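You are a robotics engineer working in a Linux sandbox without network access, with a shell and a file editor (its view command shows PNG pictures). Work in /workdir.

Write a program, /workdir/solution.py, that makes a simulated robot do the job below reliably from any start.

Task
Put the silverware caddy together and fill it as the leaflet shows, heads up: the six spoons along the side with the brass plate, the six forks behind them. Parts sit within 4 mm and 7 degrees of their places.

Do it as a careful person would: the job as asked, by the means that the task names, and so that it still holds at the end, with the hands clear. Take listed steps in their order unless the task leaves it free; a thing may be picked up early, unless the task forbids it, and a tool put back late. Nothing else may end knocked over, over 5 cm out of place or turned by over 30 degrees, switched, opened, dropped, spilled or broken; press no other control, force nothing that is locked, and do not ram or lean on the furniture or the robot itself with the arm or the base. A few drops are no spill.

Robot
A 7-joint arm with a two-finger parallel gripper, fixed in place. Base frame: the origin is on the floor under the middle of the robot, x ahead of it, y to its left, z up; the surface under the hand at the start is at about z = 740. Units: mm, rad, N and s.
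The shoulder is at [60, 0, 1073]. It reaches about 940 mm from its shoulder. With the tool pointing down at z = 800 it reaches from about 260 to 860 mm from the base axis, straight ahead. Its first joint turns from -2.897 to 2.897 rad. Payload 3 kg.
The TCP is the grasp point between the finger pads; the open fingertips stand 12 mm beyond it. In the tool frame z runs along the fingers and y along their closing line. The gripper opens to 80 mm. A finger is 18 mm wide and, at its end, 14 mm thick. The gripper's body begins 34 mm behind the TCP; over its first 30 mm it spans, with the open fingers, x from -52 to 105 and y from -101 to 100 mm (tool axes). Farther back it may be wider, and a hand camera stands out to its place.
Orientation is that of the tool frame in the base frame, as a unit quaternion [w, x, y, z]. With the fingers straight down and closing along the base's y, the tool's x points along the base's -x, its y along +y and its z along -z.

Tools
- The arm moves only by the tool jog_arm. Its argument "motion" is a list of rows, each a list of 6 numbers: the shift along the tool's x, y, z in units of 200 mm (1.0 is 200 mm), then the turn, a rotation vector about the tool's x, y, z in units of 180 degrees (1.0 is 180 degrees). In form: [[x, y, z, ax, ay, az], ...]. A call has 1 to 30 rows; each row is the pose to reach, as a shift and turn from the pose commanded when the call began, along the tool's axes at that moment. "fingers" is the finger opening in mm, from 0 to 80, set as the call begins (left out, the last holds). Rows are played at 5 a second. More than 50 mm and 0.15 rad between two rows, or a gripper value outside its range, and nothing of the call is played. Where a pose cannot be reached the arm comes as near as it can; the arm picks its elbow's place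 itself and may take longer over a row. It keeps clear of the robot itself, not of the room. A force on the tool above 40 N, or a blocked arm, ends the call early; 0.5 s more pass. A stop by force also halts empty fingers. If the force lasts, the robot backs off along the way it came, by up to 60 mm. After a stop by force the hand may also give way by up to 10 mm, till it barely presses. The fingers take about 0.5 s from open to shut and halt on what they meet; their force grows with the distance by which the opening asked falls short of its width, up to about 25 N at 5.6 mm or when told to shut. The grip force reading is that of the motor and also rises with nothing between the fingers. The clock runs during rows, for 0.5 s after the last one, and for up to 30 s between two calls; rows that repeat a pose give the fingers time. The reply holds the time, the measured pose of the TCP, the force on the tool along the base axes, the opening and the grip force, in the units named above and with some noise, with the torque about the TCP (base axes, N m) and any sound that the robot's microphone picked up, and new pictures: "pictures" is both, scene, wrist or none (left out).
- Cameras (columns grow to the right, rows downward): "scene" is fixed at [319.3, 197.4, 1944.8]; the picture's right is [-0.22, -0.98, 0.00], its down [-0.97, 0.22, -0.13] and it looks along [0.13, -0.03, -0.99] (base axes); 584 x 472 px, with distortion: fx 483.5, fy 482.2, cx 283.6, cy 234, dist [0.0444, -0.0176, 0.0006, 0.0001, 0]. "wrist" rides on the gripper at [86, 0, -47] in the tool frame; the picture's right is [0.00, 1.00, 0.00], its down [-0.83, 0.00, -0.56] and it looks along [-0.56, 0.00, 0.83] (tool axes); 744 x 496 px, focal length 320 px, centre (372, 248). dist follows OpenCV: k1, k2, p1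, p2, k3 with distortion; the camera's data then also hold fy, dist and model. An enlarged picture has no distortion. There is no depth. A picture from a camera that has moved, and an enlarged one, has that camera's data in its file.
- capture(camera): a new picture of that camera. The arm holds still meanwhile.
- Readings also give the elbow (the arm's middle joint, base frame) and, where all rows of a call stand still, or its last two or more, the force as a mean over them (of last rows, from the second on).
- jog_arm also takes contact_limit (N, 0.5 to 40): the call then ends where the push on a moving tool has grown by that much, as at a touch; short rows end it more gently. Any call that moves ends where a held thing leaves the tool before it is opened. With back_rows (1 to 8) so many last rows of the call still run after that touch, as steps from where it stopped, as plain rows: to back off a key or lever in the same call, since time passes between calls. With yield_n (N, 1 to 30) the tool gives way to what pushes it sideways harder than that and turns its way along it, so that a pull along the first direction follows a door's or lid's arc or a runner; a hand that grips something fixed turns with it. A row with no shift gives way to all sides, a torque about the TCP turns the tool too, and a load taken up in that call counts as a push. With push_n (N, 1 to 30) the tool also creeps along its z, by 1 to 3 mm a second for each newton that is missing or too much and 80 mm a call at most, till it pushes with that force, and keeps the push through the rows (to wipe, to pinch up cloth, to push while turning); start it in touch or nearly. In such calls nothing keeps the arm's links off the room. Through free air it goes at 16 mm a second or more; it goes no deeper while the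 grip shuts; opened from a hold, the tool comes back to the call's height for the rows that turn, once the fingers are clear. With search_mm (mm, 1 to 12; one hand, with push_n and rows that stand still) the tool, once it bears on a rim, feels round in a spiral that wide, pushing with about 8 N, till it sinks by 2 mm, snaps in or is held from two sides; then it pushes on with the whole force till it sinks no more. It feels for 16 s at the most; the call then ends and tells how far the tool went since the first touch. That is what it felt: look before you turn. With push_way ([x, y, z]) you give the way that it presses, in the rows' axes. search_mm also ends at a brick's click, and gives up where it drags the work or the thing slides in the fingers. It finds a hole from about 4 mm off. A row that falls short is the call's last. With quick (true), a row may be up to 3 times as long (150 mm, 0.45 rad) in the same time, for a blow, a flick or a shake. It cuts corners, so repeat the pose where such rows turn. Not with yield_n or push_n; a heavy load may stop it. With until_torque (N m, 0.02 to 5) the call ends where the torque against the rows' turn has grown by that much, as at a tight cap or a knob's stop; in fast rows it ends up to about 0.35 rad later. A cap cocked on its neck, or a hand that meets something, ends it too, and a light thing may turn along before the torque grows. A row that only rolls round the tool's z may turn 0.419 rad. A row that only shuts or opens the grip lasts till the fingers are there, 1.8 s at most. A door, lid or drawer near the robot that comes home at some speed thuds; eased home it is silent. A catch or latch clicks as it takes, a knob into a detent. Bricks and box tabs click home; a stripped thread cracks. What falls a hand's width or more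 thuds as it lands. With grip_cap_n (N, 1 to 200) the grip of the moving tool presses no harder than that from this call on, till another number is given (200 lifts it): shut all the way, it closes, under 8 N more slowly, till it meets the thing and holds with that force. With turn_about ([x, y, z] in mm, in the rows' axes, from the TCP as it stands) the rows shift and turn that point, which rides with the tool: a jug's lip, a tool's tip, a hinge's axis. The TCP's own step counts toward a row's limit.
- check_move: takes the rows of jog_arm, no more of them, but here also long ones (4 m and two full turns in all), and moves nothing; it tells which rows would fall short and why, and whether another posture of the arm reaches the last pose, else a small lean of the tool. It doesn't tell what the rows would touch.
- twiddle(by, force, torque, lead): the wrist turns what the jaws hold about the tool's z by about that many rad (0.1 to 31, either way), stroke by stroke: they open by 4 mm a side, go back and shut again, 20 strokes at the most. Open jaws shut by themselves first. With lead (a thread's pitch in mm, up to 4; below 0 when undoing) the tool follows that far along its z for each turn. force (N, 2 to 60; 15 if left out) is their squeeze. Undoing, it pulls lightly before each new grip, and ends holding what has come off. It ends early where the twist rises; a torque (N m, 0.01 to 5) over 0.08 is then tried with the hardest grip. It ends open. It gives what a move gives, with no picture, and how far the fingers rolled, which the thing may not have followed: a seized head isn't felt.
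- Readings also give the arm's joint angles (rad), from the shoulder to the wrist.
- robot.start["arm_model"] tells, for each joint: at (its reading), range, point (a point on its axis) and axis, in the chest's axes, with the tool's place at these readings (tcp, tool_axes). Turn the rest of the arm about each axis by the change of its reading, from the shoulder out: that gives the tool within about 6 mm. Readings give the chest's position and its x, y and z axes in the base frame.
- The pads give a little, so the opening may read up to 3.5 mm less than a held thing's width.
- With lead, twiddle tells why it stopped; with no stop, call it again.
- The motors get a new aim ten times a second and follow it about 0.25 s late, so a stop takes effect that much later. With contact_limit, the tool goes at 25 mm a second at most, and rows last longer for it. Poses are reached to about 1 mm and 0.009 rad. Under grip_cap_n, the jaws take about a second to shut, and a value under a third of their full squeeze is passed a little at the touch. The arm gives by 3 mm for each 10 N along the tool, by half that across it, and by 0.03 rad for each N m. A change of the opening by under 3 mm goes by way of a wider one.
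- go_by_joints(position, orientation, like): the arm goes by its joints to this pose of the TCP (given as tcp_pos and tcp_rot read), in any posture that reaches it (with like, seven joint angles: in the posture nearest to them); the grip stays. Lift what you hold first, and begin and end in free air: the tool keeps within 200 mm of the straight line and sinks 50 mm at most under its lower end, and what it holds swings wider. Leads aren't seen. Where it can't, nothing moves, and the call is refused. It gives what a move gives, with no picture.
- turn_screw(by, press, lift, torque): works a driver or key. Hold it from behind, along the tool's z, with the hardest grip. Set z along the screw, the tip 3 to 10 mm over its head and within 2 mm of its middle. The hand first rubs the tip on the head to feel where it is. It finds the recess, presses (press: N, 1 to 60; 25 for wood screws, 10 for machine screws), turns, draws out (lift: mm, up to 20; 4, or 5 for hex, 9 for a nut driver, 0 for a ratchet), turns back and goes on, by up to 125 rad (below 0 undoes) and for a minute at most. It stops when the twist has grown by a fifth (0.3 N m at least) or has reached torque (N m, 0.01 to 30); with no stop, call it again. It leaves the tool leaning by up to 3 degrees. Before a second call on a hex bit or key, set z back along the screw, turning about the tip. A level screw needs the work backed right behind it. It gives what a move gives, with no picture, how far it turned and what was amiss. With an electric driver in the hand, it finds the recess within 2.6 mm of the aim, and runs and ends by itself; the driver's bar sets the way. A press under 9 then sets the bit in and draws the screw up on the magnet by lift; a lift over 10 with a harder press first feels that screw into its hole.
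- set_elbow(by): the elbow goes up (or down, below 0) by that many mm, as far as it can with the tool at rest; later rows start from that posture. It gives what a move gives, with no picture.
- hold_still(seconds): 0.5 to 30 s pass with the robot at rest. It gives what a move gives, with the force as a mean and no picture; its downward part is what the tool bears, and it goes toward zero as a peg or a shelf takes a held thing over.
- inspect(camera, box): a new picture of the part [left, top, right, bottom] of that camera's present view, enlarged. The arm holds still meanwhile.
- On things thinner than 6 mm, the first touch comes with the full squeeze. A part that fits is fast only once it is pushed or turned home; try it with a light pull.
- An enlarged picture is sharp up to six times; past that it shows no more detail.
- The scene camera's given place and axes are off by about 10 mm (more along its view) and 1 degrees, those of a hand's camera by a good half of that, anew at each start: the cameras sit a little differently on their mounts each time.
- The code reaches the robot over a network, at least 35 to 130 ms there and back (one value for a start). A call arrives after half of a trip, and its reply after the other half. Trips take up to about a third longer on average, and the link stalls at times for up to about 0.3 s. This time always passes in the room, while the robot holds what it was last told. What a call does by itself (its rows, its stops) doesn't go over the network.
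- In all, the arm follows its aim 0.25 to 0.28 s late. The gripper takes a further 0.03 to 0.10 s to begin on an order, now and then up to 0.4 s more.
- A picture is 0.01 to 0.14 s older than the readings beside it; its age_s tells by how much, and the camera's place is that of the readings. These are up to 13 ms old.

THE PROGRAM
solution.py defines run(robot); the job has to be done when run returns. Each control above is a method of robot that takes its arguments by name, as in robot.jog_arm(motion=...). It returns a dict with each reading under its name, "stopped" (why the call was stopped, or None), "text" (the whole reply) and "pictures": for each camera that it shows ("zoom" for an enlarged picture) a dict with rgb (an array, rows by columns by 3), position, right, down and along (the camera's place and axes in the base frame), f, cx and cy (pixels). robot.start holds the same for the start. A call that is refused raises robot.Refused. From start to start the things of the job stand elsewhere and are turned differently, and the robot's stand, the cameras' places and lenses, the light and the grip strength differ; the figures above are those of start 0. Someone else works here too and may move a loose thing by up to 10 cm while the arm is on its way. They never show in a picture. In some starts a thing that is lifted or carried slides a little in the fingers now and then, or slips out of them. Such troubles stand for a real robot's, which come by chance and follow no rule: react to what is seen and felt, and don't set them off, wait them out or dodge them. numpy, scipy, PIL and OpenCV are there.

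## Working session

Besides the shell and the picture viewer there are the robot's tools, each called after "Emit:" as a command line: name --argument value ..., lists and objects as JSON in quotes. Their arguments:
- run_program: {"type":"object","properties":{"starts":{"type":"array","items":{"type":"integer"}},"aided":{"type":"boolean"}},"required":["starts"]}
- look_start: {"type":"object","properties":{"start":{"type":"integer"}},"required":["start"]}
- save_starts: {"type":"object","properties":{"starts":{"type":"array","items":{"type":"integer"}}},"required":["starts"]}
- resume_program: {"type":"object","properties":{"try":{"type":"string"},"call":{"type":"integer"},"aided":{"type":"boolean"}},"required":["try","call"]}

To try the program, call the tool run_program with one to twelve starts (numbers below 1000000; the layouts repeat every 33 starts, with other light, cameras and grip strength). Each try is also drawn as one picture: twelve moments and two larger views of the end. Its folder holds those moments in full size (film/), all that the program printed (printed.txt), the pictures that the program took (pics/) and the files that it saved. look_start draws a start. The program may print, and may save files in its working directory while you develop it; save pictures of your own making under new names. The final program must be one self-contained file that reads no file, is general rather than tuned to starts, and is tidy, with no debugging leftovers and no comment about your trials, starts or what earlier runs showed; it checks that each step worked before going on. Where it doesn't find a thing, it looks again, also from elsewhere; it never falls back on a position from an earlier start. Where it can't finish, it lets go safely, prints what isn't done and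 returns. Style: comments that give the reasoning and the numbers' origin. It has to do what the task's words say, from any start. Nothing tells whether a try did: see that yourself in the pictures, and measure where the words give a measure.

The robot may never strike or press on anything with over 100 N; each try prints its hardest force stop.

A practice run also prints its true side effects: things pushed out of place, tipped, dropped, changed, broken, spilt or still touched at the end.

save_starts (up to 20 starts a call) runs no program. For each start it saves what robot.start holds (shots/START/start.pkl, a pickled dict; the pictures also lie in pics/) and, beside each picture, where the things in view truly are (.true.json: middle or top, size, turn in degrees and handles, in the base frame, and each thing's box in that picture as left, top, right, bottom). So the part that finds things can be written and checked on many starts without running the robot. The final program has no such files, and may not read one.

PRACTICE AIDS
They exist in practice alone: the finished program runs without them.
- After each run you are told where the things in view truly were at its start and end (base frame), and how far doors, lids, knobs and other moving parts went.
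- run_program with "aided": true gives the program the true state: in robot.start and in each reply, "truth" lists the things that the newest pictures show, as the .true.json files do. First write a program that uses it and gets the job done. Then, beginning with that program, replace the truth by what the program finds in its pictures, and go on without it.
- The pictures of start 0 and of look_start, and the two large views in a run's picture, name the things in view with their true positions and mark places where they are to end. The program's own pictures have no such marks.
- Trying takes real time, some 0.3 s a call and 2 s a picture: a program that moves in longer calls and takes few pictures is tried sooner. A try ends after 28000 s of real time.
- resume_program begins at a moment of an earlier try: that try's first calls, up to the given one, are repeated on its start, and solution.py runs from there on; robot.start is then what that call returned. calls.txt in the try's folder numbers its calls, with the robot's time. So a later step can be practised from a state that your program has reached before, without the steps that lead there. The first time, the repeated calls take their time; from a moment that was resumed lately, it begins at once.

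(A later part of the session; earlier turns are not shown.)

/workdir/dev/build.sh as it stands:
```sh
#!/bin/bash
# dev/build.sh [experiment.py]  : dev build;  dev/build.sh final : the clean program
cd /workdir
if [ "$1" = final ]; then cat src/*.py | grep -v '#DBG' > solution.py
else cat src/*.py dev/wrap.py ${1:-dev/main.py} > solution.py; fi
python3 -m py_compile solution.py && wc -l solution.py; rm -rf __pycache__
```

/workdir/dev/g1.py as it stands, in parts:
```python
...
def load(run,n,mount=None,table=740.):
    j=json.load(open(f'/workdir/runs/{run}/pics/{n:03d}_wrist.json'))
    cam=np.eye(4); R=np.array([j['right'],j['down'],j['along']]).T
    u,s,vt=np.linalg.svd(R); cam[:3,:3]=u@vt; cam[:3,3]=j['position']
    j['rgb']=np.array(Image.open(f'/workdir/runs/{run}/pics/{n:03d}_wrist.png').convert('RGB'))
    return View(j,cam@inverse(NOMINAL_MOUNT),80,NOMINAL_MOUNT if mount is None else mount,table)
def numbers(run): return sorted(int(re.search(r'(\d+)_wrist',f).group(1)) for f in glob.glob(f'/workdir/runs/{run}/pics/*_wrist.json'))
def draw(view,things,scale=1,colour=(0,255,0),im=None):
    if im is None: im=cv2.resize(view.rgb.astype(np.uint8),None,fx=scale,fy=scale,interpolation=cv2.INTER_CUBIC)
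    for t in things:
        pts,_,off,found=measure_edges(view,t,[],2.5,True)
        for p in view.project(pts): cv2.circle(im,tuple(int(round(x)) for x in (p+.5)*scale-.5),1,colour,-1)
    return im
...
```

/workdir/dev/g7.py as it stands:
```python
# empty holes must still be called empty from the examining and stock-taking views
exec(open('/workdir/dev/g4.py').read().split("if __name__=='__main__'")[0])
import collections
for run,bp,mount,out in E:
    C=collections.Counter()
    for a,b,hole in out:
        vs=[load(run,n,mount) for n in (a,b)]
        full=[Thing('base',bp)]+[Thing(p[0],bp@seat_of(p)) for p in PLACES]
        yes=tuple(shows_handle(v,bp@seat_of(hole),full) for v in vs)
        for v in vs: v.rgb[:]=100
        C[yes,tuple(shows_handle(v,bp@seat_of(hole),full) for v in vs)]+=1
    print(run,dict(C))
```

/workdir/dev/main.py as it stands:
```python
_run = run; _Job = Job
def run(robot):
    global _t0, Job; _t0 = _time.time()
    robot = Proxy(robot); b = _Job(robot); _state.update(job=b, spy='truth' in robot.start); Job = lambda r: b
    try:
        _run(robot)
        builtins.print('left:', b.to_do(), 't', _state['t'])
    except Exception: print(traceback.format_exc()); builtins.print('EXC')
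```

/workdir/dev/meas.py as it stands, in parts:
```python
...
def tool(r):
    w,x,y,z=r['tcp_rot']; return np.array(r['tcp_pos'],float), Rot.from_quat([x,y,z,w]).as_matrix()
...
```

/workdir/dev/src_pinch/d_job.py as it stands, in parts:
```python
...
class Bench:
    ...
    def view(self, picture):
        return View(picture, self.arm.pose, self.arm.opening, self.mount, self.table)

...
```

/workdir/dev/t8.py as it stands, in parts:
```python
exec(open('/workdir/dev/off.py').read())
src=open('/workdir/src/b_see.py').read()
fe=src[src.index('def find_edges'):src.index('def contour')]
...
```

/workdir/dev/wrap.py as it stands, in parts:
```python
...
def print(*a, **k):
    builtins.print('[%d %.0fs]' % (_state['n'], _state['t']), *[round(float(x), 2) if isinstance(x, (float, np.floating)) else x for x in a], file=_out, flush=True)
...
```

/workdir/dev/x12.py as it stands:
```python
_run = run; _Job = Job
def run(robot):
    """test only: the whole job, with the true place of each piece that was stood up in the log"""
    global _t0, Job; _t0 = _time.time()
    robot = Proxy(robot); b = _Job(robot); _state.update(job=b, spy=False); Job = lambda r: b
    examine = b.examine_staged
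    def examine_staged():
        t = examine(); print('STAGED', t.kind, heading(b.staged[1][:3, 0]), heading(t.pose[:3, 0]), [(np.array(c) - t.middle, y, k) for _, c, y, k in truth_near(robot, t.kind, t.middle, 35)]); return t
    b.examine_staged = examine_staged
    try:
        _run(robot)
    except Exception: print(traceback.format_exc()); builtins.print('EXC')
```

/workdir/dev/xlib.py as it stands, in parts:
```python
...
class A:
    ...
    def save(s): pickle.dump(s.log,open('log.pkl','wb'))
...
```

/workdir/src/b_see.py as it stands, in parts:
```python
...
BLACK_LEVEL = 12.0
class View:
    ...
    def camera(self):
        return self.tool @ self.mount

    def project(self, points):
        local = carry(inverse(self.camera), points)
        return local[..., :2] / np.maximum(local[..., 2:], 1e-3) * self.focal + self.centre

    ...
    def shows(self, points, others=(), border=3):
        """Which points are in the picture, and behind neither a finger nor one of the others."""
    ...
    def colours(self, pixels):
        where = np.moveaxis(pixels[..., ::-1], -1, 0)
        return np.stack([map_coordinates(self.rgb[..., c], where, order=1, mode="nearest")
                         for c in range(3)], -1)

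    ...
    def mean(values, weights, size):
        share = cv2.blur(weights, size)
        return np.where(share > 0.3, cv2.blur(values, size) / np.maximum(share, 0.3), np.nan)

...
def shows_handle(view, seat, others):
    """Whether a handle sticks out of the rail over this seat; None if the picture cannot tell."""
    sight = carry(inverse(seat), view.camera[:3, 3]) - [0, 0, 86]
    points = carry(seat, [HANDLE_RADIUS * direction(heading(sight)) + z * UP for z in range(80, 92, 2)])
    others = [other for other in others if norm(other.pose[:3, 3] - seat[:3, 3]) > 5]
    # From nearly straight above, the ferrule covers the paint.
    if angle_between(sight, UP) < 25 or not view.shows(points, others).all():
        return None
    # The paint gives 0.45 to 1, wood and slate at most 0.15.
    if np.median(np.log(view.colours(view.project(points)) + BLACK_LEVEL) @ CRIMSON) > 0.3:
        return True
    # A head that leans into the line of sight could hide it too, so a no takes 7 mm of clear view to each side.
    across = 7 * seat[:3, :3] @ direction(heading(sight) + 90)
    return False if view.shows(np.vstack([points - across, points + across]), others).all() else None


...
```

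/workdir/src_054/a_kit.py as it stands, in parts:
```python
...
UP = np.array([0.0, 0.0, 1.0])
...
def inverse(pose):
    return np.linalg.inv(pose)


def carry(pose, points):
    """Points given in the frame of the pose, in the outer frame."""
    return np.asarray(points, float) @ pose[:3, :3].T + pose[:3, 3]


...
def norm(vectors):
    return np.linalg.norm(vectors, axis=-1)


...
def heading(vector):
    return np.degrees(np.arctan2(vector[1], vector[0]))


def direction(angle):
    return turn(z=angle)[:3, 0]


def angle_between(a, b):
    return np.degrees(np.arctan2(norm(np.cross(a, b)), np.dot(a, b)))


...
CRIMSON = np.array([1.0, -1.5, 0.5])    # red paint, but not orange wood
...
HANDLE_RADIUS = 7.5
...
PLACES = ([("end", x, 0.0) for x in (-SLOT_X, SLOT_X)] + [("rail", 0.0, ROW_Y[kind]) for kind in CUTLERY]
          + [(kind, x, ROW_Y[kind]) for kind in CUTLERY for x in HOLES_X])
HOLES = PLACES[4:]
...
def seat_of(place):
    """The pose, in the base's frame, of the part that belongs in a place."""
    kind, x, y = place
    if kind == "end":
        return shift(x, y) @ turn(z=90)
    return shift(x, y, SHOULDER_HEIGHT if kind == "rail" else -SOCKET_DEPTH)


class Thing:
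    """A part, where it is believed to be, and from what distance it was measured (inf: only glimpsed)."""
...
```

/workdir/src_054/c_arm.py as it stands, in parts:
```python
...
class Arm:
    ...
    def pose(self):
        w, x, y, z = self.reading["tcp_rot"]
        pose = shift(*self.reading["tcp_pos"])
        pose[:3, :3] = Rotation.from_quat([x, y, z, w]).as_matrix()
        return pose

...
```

View /workdir/dev/m.png

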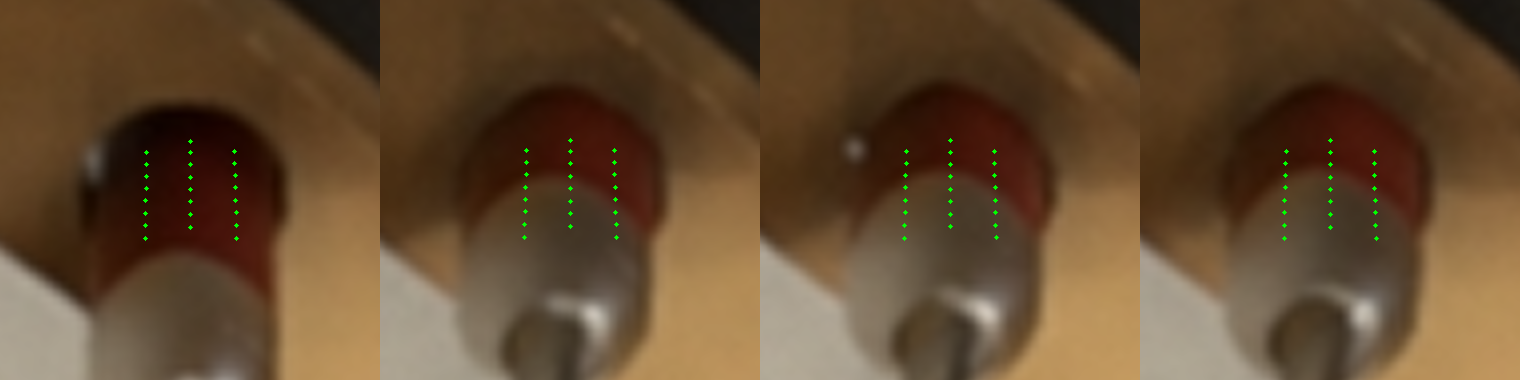

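```bash
cd /workdir && cat > dev/g9.py <<'EOF'
exec(open('/workdir/dev/g4.py').read().split("if __name__=='__main__'")[0])
R=[]; ims=[]
for run,bp,mount,out in E:
    full=[Thing('base',bp)]+[Thing(p[0],bp@seat_of(p)) for p in PLACES]
    for n in numbers(run):
        if n<out[0][0]: continue
        v=load(run,n,mount); l=angle_between(v.tool[:3,2],-UP)
        if not 9<l<13 or v.camera[2,3]>1080: continue
        for h in HOLES:
            seat=bp@seat_of(h); sight = carry(inverse(seat), v.camera[:3, 3]) - [0, 0, 86]
            points = carry(seat, [HANDLE_RADIUS * direction(heading(sight)) + z * UP for z in range(76, 92, 2)])
            others = [o for o in full if norm(o.pose[:3, 3] - seat[:3, 3]) > 5]
            if angle_between(sight,UP)<25 or angle_between(sight,UP)>52 or not v.shows(points[1:],others).all(): continue
            c=np.log(v.colours(v.project(points)) + BLACK_LEVEL) @ CRIMSON
            old,new=np.median(c[2:]),np.median(c[1:6]); R.append((old,new))
            if (old>.3)!=(new>.3) or .2<new<.4:
                print(run,n,h,round(angle_between(sight,UP)),c)
                im=draw(v,[],4); P=(v.project(points).reshape(-1,2)+.5)*4
                for p in P: cv2.circle(im,tuple(int(x) for x in p),1,(0,255,0),-1)
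                im=np.pad(im,((100,100),(100,100),(0,0))); q=P.mean(0).astype(int); ims.append(im[q[1]:q[1]+200,q[0]:q[0]+200])
R=np.array(R); b=np.arange(-.2,1.3,.1)
print(len(R),b,'\n',np.histogram(R[:,0],b)[0],'\n',np.histogram(R[:,1],b)[0])
ims=ims[:28]; ims+=[ims[0]*0]*(-len(ims)%7)
Image.fromarray(np.vstack([np.hstack(ims[i:i+7]) for i in range(0,len(ims),7)])).save('dev/m.png')
EOF
python3 dev/g9.py
```

```text
054_start515 622 ('fork', -22.0, 34.0) 33 [0.3  0.22 0.18 0.18 0.27 0.31 0.27 0.13]
054_start518 475 ('spoon', -110.0, -34.0) 31 [0.62 0.67 0.68 0.7  0.43 0.15 0.05 0.04]
054_start518 511 ('spoon', -110.0, -34.0) 31 [0.58 0.62 0.66 0.57 0.25 0.08 0.04 0.03]
054_start518 524 ('spoon', -110.0, -34.0) 31 [0.54 0.59 0.59 0.48 0.23 0.08 0.03 0.04]
054_start518 535 ('spoon', -110.0, -34.0) 31 [0.54 0.56 0.58 0.47 0.2  0.08 0.03 0.03]
054_start518 548 ('spoon', -110.0, -34.0) 31 [0.58 0.62 0.69 0.56 0.25 0.07 0.03 0.02]
054_start518 559 ('spoon', -110.0, -34.0) 31 [0.64 0.62 0.63 0.54 0.24 0.08 0.05 0.05]
054_start518 570 ('spoon', -110.0, -34.0) 31 [0.58 0.61 0.61 0.45 0.18 0.07 0.06 0.04]
054_start518 582 ('spoon', -110.0, -34.0) 31 [0.61 0.66 0.66 0.39 0.15 0.06 0.05 0.02]
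054_start518 593 ('spoon', -110.0, -34.0) 31 [0.61 0.62 0.65 0.54 0.23 0.08 0.04 0.02]
2632 [-0.2 -0.1  0.   0.1  0.2  0.3  0.4  0.5  0.6  0.7  0.8  0.9  1.   1.1  1.2] 
 [  4 301 792  27   2   3   2  68 298 414 441 231  24   0] 
 [  9 402 673  13   1   1   4 101 306 422 408 219  29   0]
```

View /workdir/dev/m.png

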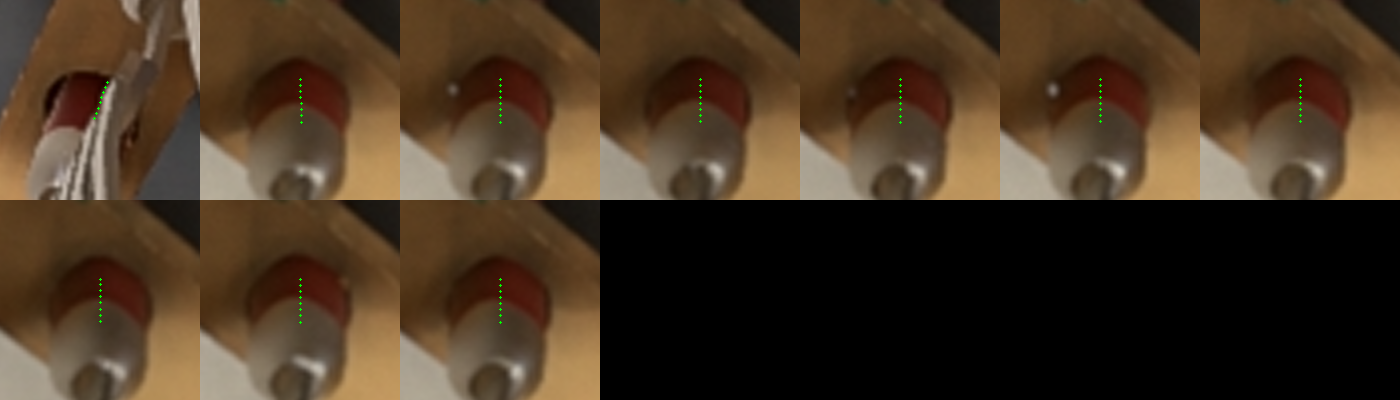

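```bash
cd /workdir && python3 - <<'EOF'
def sub(p,a,b):
    s=open(p).read(); assert s.count(a)==1,(p,a,s.count(a)); open(p,'w').write(s.replace(a,b))
p='src/b_see.py'
sub(p,'''    sight = carry(inverse(seat), view.camera[:3, 3]) - [0, 0, 86]
    points = carry(seat, [HANDLE_RADIUS * direction(heading(sight)) + z * UP for z in range(80, 92, 2)])
''','''    sight = carry(inverse(seat), view.camera[:3, 3]) - [0, 0, 86]
    # The rail's top is at 76 mm. Over 85 the ferrule may be in the way, if the piece leans toward the camera.
    points = carry(seat, [HANDLE_RADIUS * direction(heading(sight)) + z * UP for z in range(78, 86)])
''')
EOF
python3 dev/g7.py | tail -3; dev/build.sh dev/x12.py
```

```text
054_start515 {((True, True), (False, False)): 13}
054_start518 {((True, True), (False, False)): 18}
054_start527 {((True, True), (False, False)): 11}
2230 solution.py
```

Emit:
run_program --starts '[518,551,548,539]' --aided true

```text
start 518: the program ran to its end; ended at 1351 s after 479 calls; force stops 0; side effects: none; picture: runs/055_start518/film.png
truly, at the start (base frame, mm): slate caddy base middle [471.0, 495.0, 753.0], turned 130.0 degrees; pine tree end middle [350.0, 418.0, 813.0], turned -54.0 degrees; pine tree end middle [326.0, 315.0, 813.0], turned -35.0 degrees; caddy rail middle [279.0, 603.0, 746.0], turned 47.0 degrees; caddy rail middle [553.0, 288.0, 746.0], turned 45.0 degrees; bistro fork middle [172.0, 580.0, 747.0], turned -48.0 degrees; bistro fork middle [145.0, 620.0, 747.0], turned -43.0 degrees; bistro fork middle [120.0, 654.0, 747.0], turned -45.0 degrees; bistro fork middle [80.0, 681.0, 747.0], turned -44.0 degrees; bistro fork middle [50.0, 715.0, 747.0], turned -43.0 degrees; bistro fork middle [22.0,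 785.0, 747.0], turned -52.0 degrees; bistro spoon middle [535.0, 189.0, 747.0], turned -48.0 degrees; bistro spoon middle [587.0, 174.0, 747.0], turned -43.0 degrees; bistro spoon middle [627.0, 143.0, 747.0], turned -45.0 degrees; bistro spoon middle [653.0, 100.0, 747.0], turned -47.0 degrees; bistro spoon middle [687.0, 74.0, 747.0], turned -43.0 degrees
truly, at the end (base frame, mm): slate caddy base middle [471.0, 495.0, 753.0], turned 130.0 degrees; pine tree end middle [566.0, 383.0, 818.0], turned -140.0 degrees; pine tree end middle [376.0, 607.0, 818.0], turned -140.0 degrees; caddy rail middle [445.0, 473.0, 824.0], turned 130.0 degrees; caddy rail middle [496.0, 517.0, 824.0], turned 130.0 degrees; bistro fork middle [516.0, 389.0, 850.0], turned 130.0 degrees; bistro fork middle [488.0, 423.0, 850.0], turned 130.0 degrees; bistro fork middle [460.0, 455.0, 850.0], turned 130.0 degrees; bistro fork middle [431.0, 489.0, 850.0], turned 130.0 degrees; bistro fork middle [402.0, 522.0, 850.0], turned 130.0 degrees; bistro fork middle [374.0, 556.0, 850.0], turned 130.0 degrees; bistro spoon middle [426.0, 601.0, 847.0], turned 130.0 degrees; bistro spoon middle [454.0, 568.0, 847.0], turned 130.0 degrees; bistro spoon middle [482.0, 534.0, 847.0], turned 130.0 degrees; bistro spoon middle [511.0, 500.0, 847.0], turned 131.0 degrees; bistro spoon middle [539.0, 467.0, 847.0], turned 130.0 degrees

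start 551: the program ran to its end; ended at 1315 s after 493 calls; force stops 0; side effects: none; picture: runs/055_start551/film.png
truly, at the start (base frame, mm): slate caddy base middle [471.0, 495.0, 753.0], turned 130.0 degrees; pine tree end middle [350.0, 418.0, 813.0], turned -54.0 degrees; pine tree end middle [326.0, 315.0, 813.0], turned -35.0 degrees; caddy rail middle [279.0, 603.0, 746.0], turned 47.0 degrees; caddy rail middle [553.0, 288.0, 746.0], turned 45.0 degrees; bistro fork middle [172.0, 580.0, 747.0], turned -48.0 degrees; bistro fork middle [145.0, 620.0, 747.0], turned -43.0 degrees; bistro fork middle [120.0, 654.0, 747.0], turned -45.0 degrees; bistro fork middle [80.0, 681.0, 747.0], turned -44.0 degrees; bistro fork middle [50.0, 715.0, 747.0], turned -43.0 degrees; bistro fork middle [22.0, 785.0, 747.0], turned -52.0 degrees; bistro spoon middle [535.0, 189.0, 747.0], turned -48.0 degrees; bistro spoon middle [587.0, 174.0, 747.0], turned -43.0 degrees; bistro spoon middle [627.0, 143.0, 747.0], turned -45.0 degrees; bistro spoon middle [653.0, 100.0, 747.0], turned -47.0 degrees; bistro spoon middle [687.0, 74.0, 747.0], turned -43.0 degrees
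truly, at the end (base frame, mm): slate caddy base middle [471.0, 495.0, 753.0], turned 130.0 degrees; pine tree end middle [566.0, 383.0, 818.0], turned -140.0 degrees; pine tree end middle [376.0, 607.0, 818.0], turned -140.0 degrees; caddy rail middle [445.0, 473.0, 824.0], turned 130.0 degrees; caddy rail middle [497.0, 517.0, 824.0], turned 131.0 degrees; bistro fork middle [517.0, 390.0, 850.0], turned 130.0 degrees; bistro fork middle [488.0, 423.0, 850.0], turned 131.0 degrees; bistro fork middle [459.0, 456.0, 850.0], turned 130.0 degrees; bistro fork middle [430.0, 489.0, 850.0], turned 130.0 degrees; bistro fork middle [402.0, 522.0, 850.0], turned 131.0 degrees; bistro fork middle [373.0, 556.0, 850.0], turned 130.0 degrees; bistro spoon middle [425.0, 599.0, 847.0], turned 131.0 degrees; bistro spoon middle [454.0, 565.0, 847.0], turned 131.0 degrees; bistro spoon middle [485.0, 534.0, 847.0], turned 131.0 degrees; bistro spoon middle [511.0, 501.0, 847.0], turned 130.0 degrees; bistro spoon middle [539.0, 467.0, 847.0], turned 130.0 degrees

start 548: the program ran to its end; ended at 1548 s after 549 calls; force stops 0; side effects: none; picture: runs/055_start548/film.png
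truly, at the start (base frame, mm): slate caddy base middle [512.0, 462.0, 753.0], turned 159.0 degrees; pine tree end middle [335.0, 394.0, 813.0], turned -50.0 degrees; pine tree end middle [422.0, 261.0, 813.0], turned -78.0 degrees; caddy rail middle [286.0, 538.0, 746.0], turned 47.0 degrees; caddy rail middle [593.0, 251.0, 746.0], turned 45.0 degrees; bistro fork middle [212.0, 545.0, 747.0], turned -46.0 degrees; bistro fork middle [185.0, 587.0, 747.0], turned -46.0 degrees; bistro fork middle [155.0, 619.0, 747.0], turned -45.0 degrees; bistro fork middle [127.0, 657.0, 747.0], turned -46.0 degrees; bistro fork middle [85.0, 680.0, 747.0], turned -43.0 degrees; bistro fork middle [67.0, 767.0, 747.0], turned -41.0 degrees; bistro spoon middle [595.0, 183.0, 747.0], turned -46.0 degrees; bistro spoon middle [623.0, 138.0, 747.0], turned -43.0 degrees; bistro spoon middle [662.0, 108.0, 747.0], turned -45.0 degrees; bistro spoon middle [688.0, 64.0, 747.0], turned -46.0 degrees; bistro spoon middle [723.0, 39.0, 747.0], turned -43.0 degrees
truly, at the end (base frame, mm): slate caddy base middle [512.0, 462.0, 753.0], turned 159.0 degrees; pine tree end middle [376.0, 515.0, 818.0], turned -111.0 degrees; pine tree end middle [650.0, 409.0, 818.0], turned -111.0 degrees; caddy rail middle [526.0, 494.0, 824.0], turned -21.0 degrees; caddy rail middle [500.0, 431.0, 824.0], turned -21.0 degrees; bistro fork middle [398.0, 471.0, 850.0], turned 159.0 degrees; bistro fork middle [437.0, 455.0, 850.0], turned 159.0 degrees; bistro fork middle [480.0, 437.0, 850.0], turned 159.0 degrees; bistro fork middle [520.0, 424.0, 850.0], turned 159.0 degrees; bistro fork middle [561.0, 406.0, 850.0], turned 159.0 degrees; bistro fork middle [601.0, 391.0, 850.0], turned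 159.0 degrees; bistro spoon middle [628.0, 455.0, 847.0], turned 159.0 degrees; bistro spoon middle [588.0, 470.0, 847.0], turned 159.0 degrees; bistro spoon middle [546.0, 484.0, 847.0], turned 159.0 degrees; bistro spoon middle [505.0, 500.0, 847.0], turned 159.0 degrees; bistro spoon middle [463.0, 518.0, 847.0], turned 159.0 degrees

start 539: the program ran to its end; ended at 1531 s after 515 calls; force stops 0; side effects: none; picture: runs/055_start539/film.png
truly, at the start (base frame, mm): slate caddy base middle [450.0, 409.0, 753.0], turned 150.0 degrees; pine tree end middle [252.0, 344.0, 813.0], turned -59.0 degrees; pine tree end middle [399.0, 244.0, 813.0], turned -38.0 degrees; caddy rail middle [310.0, 567.0, 746.0], turned 45.0 degrees; caddy rail middle [570.0, 224.0, 746.0], turned 43.0 degrees; bistro fork middle [186.0, 519.0, 747.0], turned -47.0 degrees; bistro fork middle [145.0, 549.0, 747.0], turned -43.0 degrees; bistro fork middle [120.0, 583.0, 747.0], turned -45.0 degrees; bistro fork middle [87.0, 611.0, 747.0], turned -44.0 degrees; bistro fork middle [37.0, 631.0, 747.0], turned -43.0 degrees; bistro fork middle [56.0, 752.0, 747.0], turned -42.0 degrees; bistro spoon middle [553.0, 129.0, 747.0], turned -47.0 degrees; bistro spoon middle [587.0, 103.0, 747.0], turned -43.0 degrees; bistro spoon middle [627.0, 72.0, 747.0], turned -45.0 degrees; bistro spoon middle [653.0, 29.0, 747.0], turned -47.0 degrees; bistro spoon middle [687.0, 3.0, 747.0], turned -43.0 degrees
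truly, at the end (base frame, mm): slate caddy base middle [450.0, 409.0, 753.0], turned 150.0 degrees; pine tree end middle [322.0, 482.0, 818.0], turned -119.0 degrees; pine tree end middle [578.0, 336.0, 818.0], turned -119.0 degrees; caddy rail middle [467.0, 438.0, 824.0], turned 150.0 degrees; caddy rail middle [434.0, 380.0, 824.0], turned 150.0 degrees; bistro fork middle [339.0, 432.0, 850.0], turned 150.0 degrees; bistro fork middle [376.0, 411.0, 850.0], turned 151.0 degrees; bistro fork middle [414.0, 389.0, 850.0], turned 150.0 degrees; bistro fork middle [454.0, 367.0, 850.0], turned 150.0 degrees; bistro fork middle [491.0, 346.0, 850.0], turned 151.0 degrees; bistro fork middle [530.0, 323.0, 850.0], turned 151.0 degrees; bistro spoon middle [562.0, 383.0, 847.0], turned 150.0 degrees; bistro spoon middle [525.0, 405.0, 847.0], turned 150.0 degrees; bistro spoon middle [487.0, 428.0, 847.0], turned 150.0 degrees; bistro spoon middle [449.0, 449.0, 847.0], turned 150.0 degrees; bistro spoon middle [409.0, 471.0, 847.0], turned 150.0 degrees
```

```bash
cd /workdir; for s in 518 551 548 539; do echo == $s; grep -E "Trouble|unclear|Not done|built|Traceback" runs/055_start$s/out.txt; grep -E "identify|aside|grasp spoon|FITTED \('spoon" runs/055_start$s/out.txt | tail -33 | grep -E "identify|aside|FITTED" | cut -c1-150 | tail -20; done; dev/build.sh final; python3 dev/lint.py; md5sum solution.py
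```

```text
== 518
[479 1352s] The caddy is built and filled.
[286 805s] identify spoon spoon 0.67 0 -85.72 1.37
[286 805s] aside [-3.21  0.24]
[302 841s] FITTED ('spoon', 110.0, -34.0) [('spoon', [426.0, 601.0, 847.0], 131.0, 0)] [425.28 600.64 846.53] 130.45 real 865 cpu 61
[321 896s] identify spoon spoon 0.67 0 -86.2 0.71
[321 896s] aside [-1.36 -0.04]
[333 929s] FITTED ('spoon', 66.0, -34.0) [('spoon', [454.0, 568.0, 847.0], 130.0, 0)] [453.83 567.16 846.53] 130.45 real 963 cpu 68
[350 982s] identify spoon spoon 0.69 0 -85.84 1.33
[350 982s] aside [-3.06 -0.29]
[362 1015s] FITTED ('spoon', 22.0, -34.0) [('spoon', [482.0, 534.0, 847.0], 130.0, 0)] [482.37 533.68 846.53] 130.45 real 1040 cpu 75
[378 1068s] identify spoon spoon 0.66 0 -85.34 4.98
[378 1068s] aside [ 8.21 -8.41]
[395 1112s] FITTED ('spoon', -22.0, -34.0) [('spoon', [511.0, 500.0, 847.0], 131.0, 0)] [510.92 500.2  846.53] 130.45 real 1166 cpu 87
[411 1164s] identify spoon spoon 0.62 0 -85.33 4.77
[411 1164s] aside [ 8.08 -8.15]
[427 1213s] FITTED ('spoon', -66.0, -34.0) [('spoon', [539.0, 467.0, 847.0], 130.0, 0)] [539.47 466.71 846.53] 130.45 real 1337 cpu 99
[444 1266s] identify spoon spoon 0.69 0 -85.69 4.78
[444 1266s] aside [ 9.52 -4.15]
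[459 1306s] identify spoon spoon 0.6 0 -0.48 1.04
[459 1306s] aside [-0.7  -0.52]
[475 1343s] FITTED ('spoon', -110.0, -34.0) [] [568.01 433.23 846.53] 130.45 real 1545 cpu 109
== 551
[493 1314s] The caddy is built and filled.
[286 767s] identify spoon spoon 0.78 -20 -90.57 3.94
[286 767s] aside [ 6.24 -7.59]
[299 801s] FITTED ('spoon', 110.0, -34.0) [('spoon', [425.0, 600.0, 847.0], 131.0, 0)] [425.43 600.5  846.53] 130.51 real 812 cpu 61
[321 859s] identify spoon spoon 0.71 0 -86.91 0.86
[321 859s] aside [-1.35 -0.3 ]
[337 894s] FITTED ('spoon', 66.0, -34.0) [('spoon', [454.0, 565.0, 847.0], 131.0, 0)] [454.01 567.04 846.53] 130.51 real 923 cpu 68
[355 948s] identify spoon spoon 0.64 0 -85.93 4.41
[355 948s] aside [ 4.93 -9.03]
[369 982s] FITTED ('spoon', 22.0, -34.0) [('spoon', [485.0, 534.0, 847.0], 131.0, 0)] [482.59 533.59 846.53] 130.51 real 1004 cpu 75
[387 1036s] identify spoon spoon 0.79 -20 -89.85 0.68
[387 1036s] aside [-0.72 -0.34]
[402 1074s] FITTED ('spoon', -22.0, -34.0) [('spoon', [511.0, 502.0, 847.0], 131.0, 0)] [511.17 500.14 846.53] 130.51 real 1089 cpu 83
[420 1128s] identify spoon spoon 0.66 0 -86.11 3.7
[420 1128s] aside [ 5.05 -6.99]
[440 1175s] FITTED ('spoon', -66.0, -34.0) [('spoon', [539.0, 467.0, 847.0], 131.0, 0)] [539.75 466.69 846.53] 130.51 real 1245 cpu 90
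[457 1229s] identify spoon spoon 0.65 0 -85.86 1.5
[457 1229s] aside [-0.54 -2.53]
[474 1270s] identify spoon spoon 0.71 0 -0.36 0.84
[474 1270s] aside [ 0.56 -0.19]
[489 1306s] FITTED ('spoon', -110.0, -34.0) [] [568.33 433.23 846.53] 130.51 real 1461 cpu 101
== 548
[549 1548s] The caddy is built and filled.
[314 906s] identify spoon spoon 0.71 0 88.97 1.0
[314 906s] aside [-1.63  0.1 ]
[332 946s] FITTED ('spoon', -110.0, -34.0) [('spoon', [627.0, 455.0, 847.0], 159.0, 0)] [627.52 453.71 846.73] 158.67 real 1031 cpu 96
[349 1004s] identify spoon spoon 0.6 0 88.17 3.76
[349 1004s] aside [7.13 7.23]
[367 1046s] FITTED ('spoon', -66.0, -34.0) [('spoon', [588.0, 470.0, 847.0], 159.0, 0)] [586.54 469.72 846.73] 158.67 real 1155 cpu 109
[389 1111s] identify spoon spoon 0.72 0 89.08 1.18
[389 1111s] aside [-1.77 -0.5 ]
[404 1148s] FITTED ('spoon', -22.0, -34.0) [('spoon', [546.0, 484.0, 847.0], 159.0, 0)] [545.55 485.72 846.73] 158.67 real 1334 cpu 121
[422 1206s] identify spoon spoon 0.68 0 88.14 1.5
[422 1206s] aside [2.22 2.56]
[439 1243s] FITTED ('spoon', 22.0, -34.0) [('spoon', [505.0, 500.0, 847.0], 158.0, 0)] [504.57 501.73 846.73] 158.67 real 1496 cpu 131
[462 1312s] identify spoon spoon 0.7 0 88.44 1.34
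[462 1312s] aside [1.39 0.57]
[475 1350s] FITTED ('spoon', 66.0, -34.0) [('spoon', [463.0, 518.0, 847.0], 159.0, 0)] [463.58 517.74 846.73] 158.67 real 1667 cpu 143
[510 1449s] identify spoon spoon 0.65 0 88.06 3.97
[510 1449s] aside [-9.37 -2.19]
[526 1493s] identify spoon spoon 0.65 0 0.92 0.52
[526 1493s] aside [ 0.06 -0.61]
[543 1530s] FITTED ('spoon', 110.0, -34.0) [] [422.6  533.74 846.73] 158.67 real 1953 cpu 161
== 539
[515 1531s] The caddy is built and filled.
[288 875s] identify spoon spoon 0.67 0 88.73 1.05
[288 875s] aside [ 1.83 -0.97]
[301 911s] FITTED ('spoon', -110.0, -34.0) [('spoon', [562.0, 383.0, 847.0], 150.0, 0)] [562.99 384.12 846.43] 150.48 real 991 cpu 87
[320 976s] identify spoon spoon 0.72 0 88.75 1.36
[320 976s] aside [ 2.63 -1.21]
[332 1013s] FITTED ('spoon', -66.0, -34.0) [('spoon', [525.0, 405.0, 847.0], 151.0, 0)] [524.7  405.8  846.43] 150.48 real 1081 cpu 97
[352 1076s] identify spoon spoon 0.62 0 88.58 4.14
[352 1076s] aside [-6.21 -7.24]
[368 1116s] FITTED ('spoon', -22.0, -34.0) [('spoon', [487.0, 427.0, 847.0], 150.0, 0)] [486.41 427.48 846.43] 150.48 real 1238 cpu 108
[392 1184s] identify spoon spoon 0.69 0 88.88 1.33
[392 1184s] aside [ 2.46 -1.01]
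[405 1221s] FITTED ('spoon', 22.0, -34.0) [('spoon', [449.0, 449.0, 847.0], 151.0, 0)] [448.12 449.15 846.43] 150.48 real 1413 cpu 120
[428 1292s] identify spoon spoon 0.63 0 88.31 4.07
[428 1292s] aside [-4.44 -8.18]
[444 1336s] FITTED ('spoon', 66.0, -34.0) [('spoon', [409.0, 471.0, 847.0], 150.0, 0)] [409.83 470.83 846.43] 150.48 real 1590 cpu 132
[477 1436s] identify spoon spoon 0.7 0 88.71 1.07
[477 1436s] aside [ 0.73 -0.77]
[492 1479s] identify spoon spoon 0.65 0 1.28 0.57
[492 1479s] aside [ 0.69 -0.53]
[510 1519s] FITTED ('spoon', 110.0, -34.0) [] [371.54 492.51 846.43] 150.48 real 1879 cpu 150
2120 solution.py
a240f2449759726ff864f84871b9e770  solution.py
```

```bash
cd /workdir && cp -r src src_056 && cp solution.py dev/solution_056.py && grep -c DBG solution.py
```

```text
0
```

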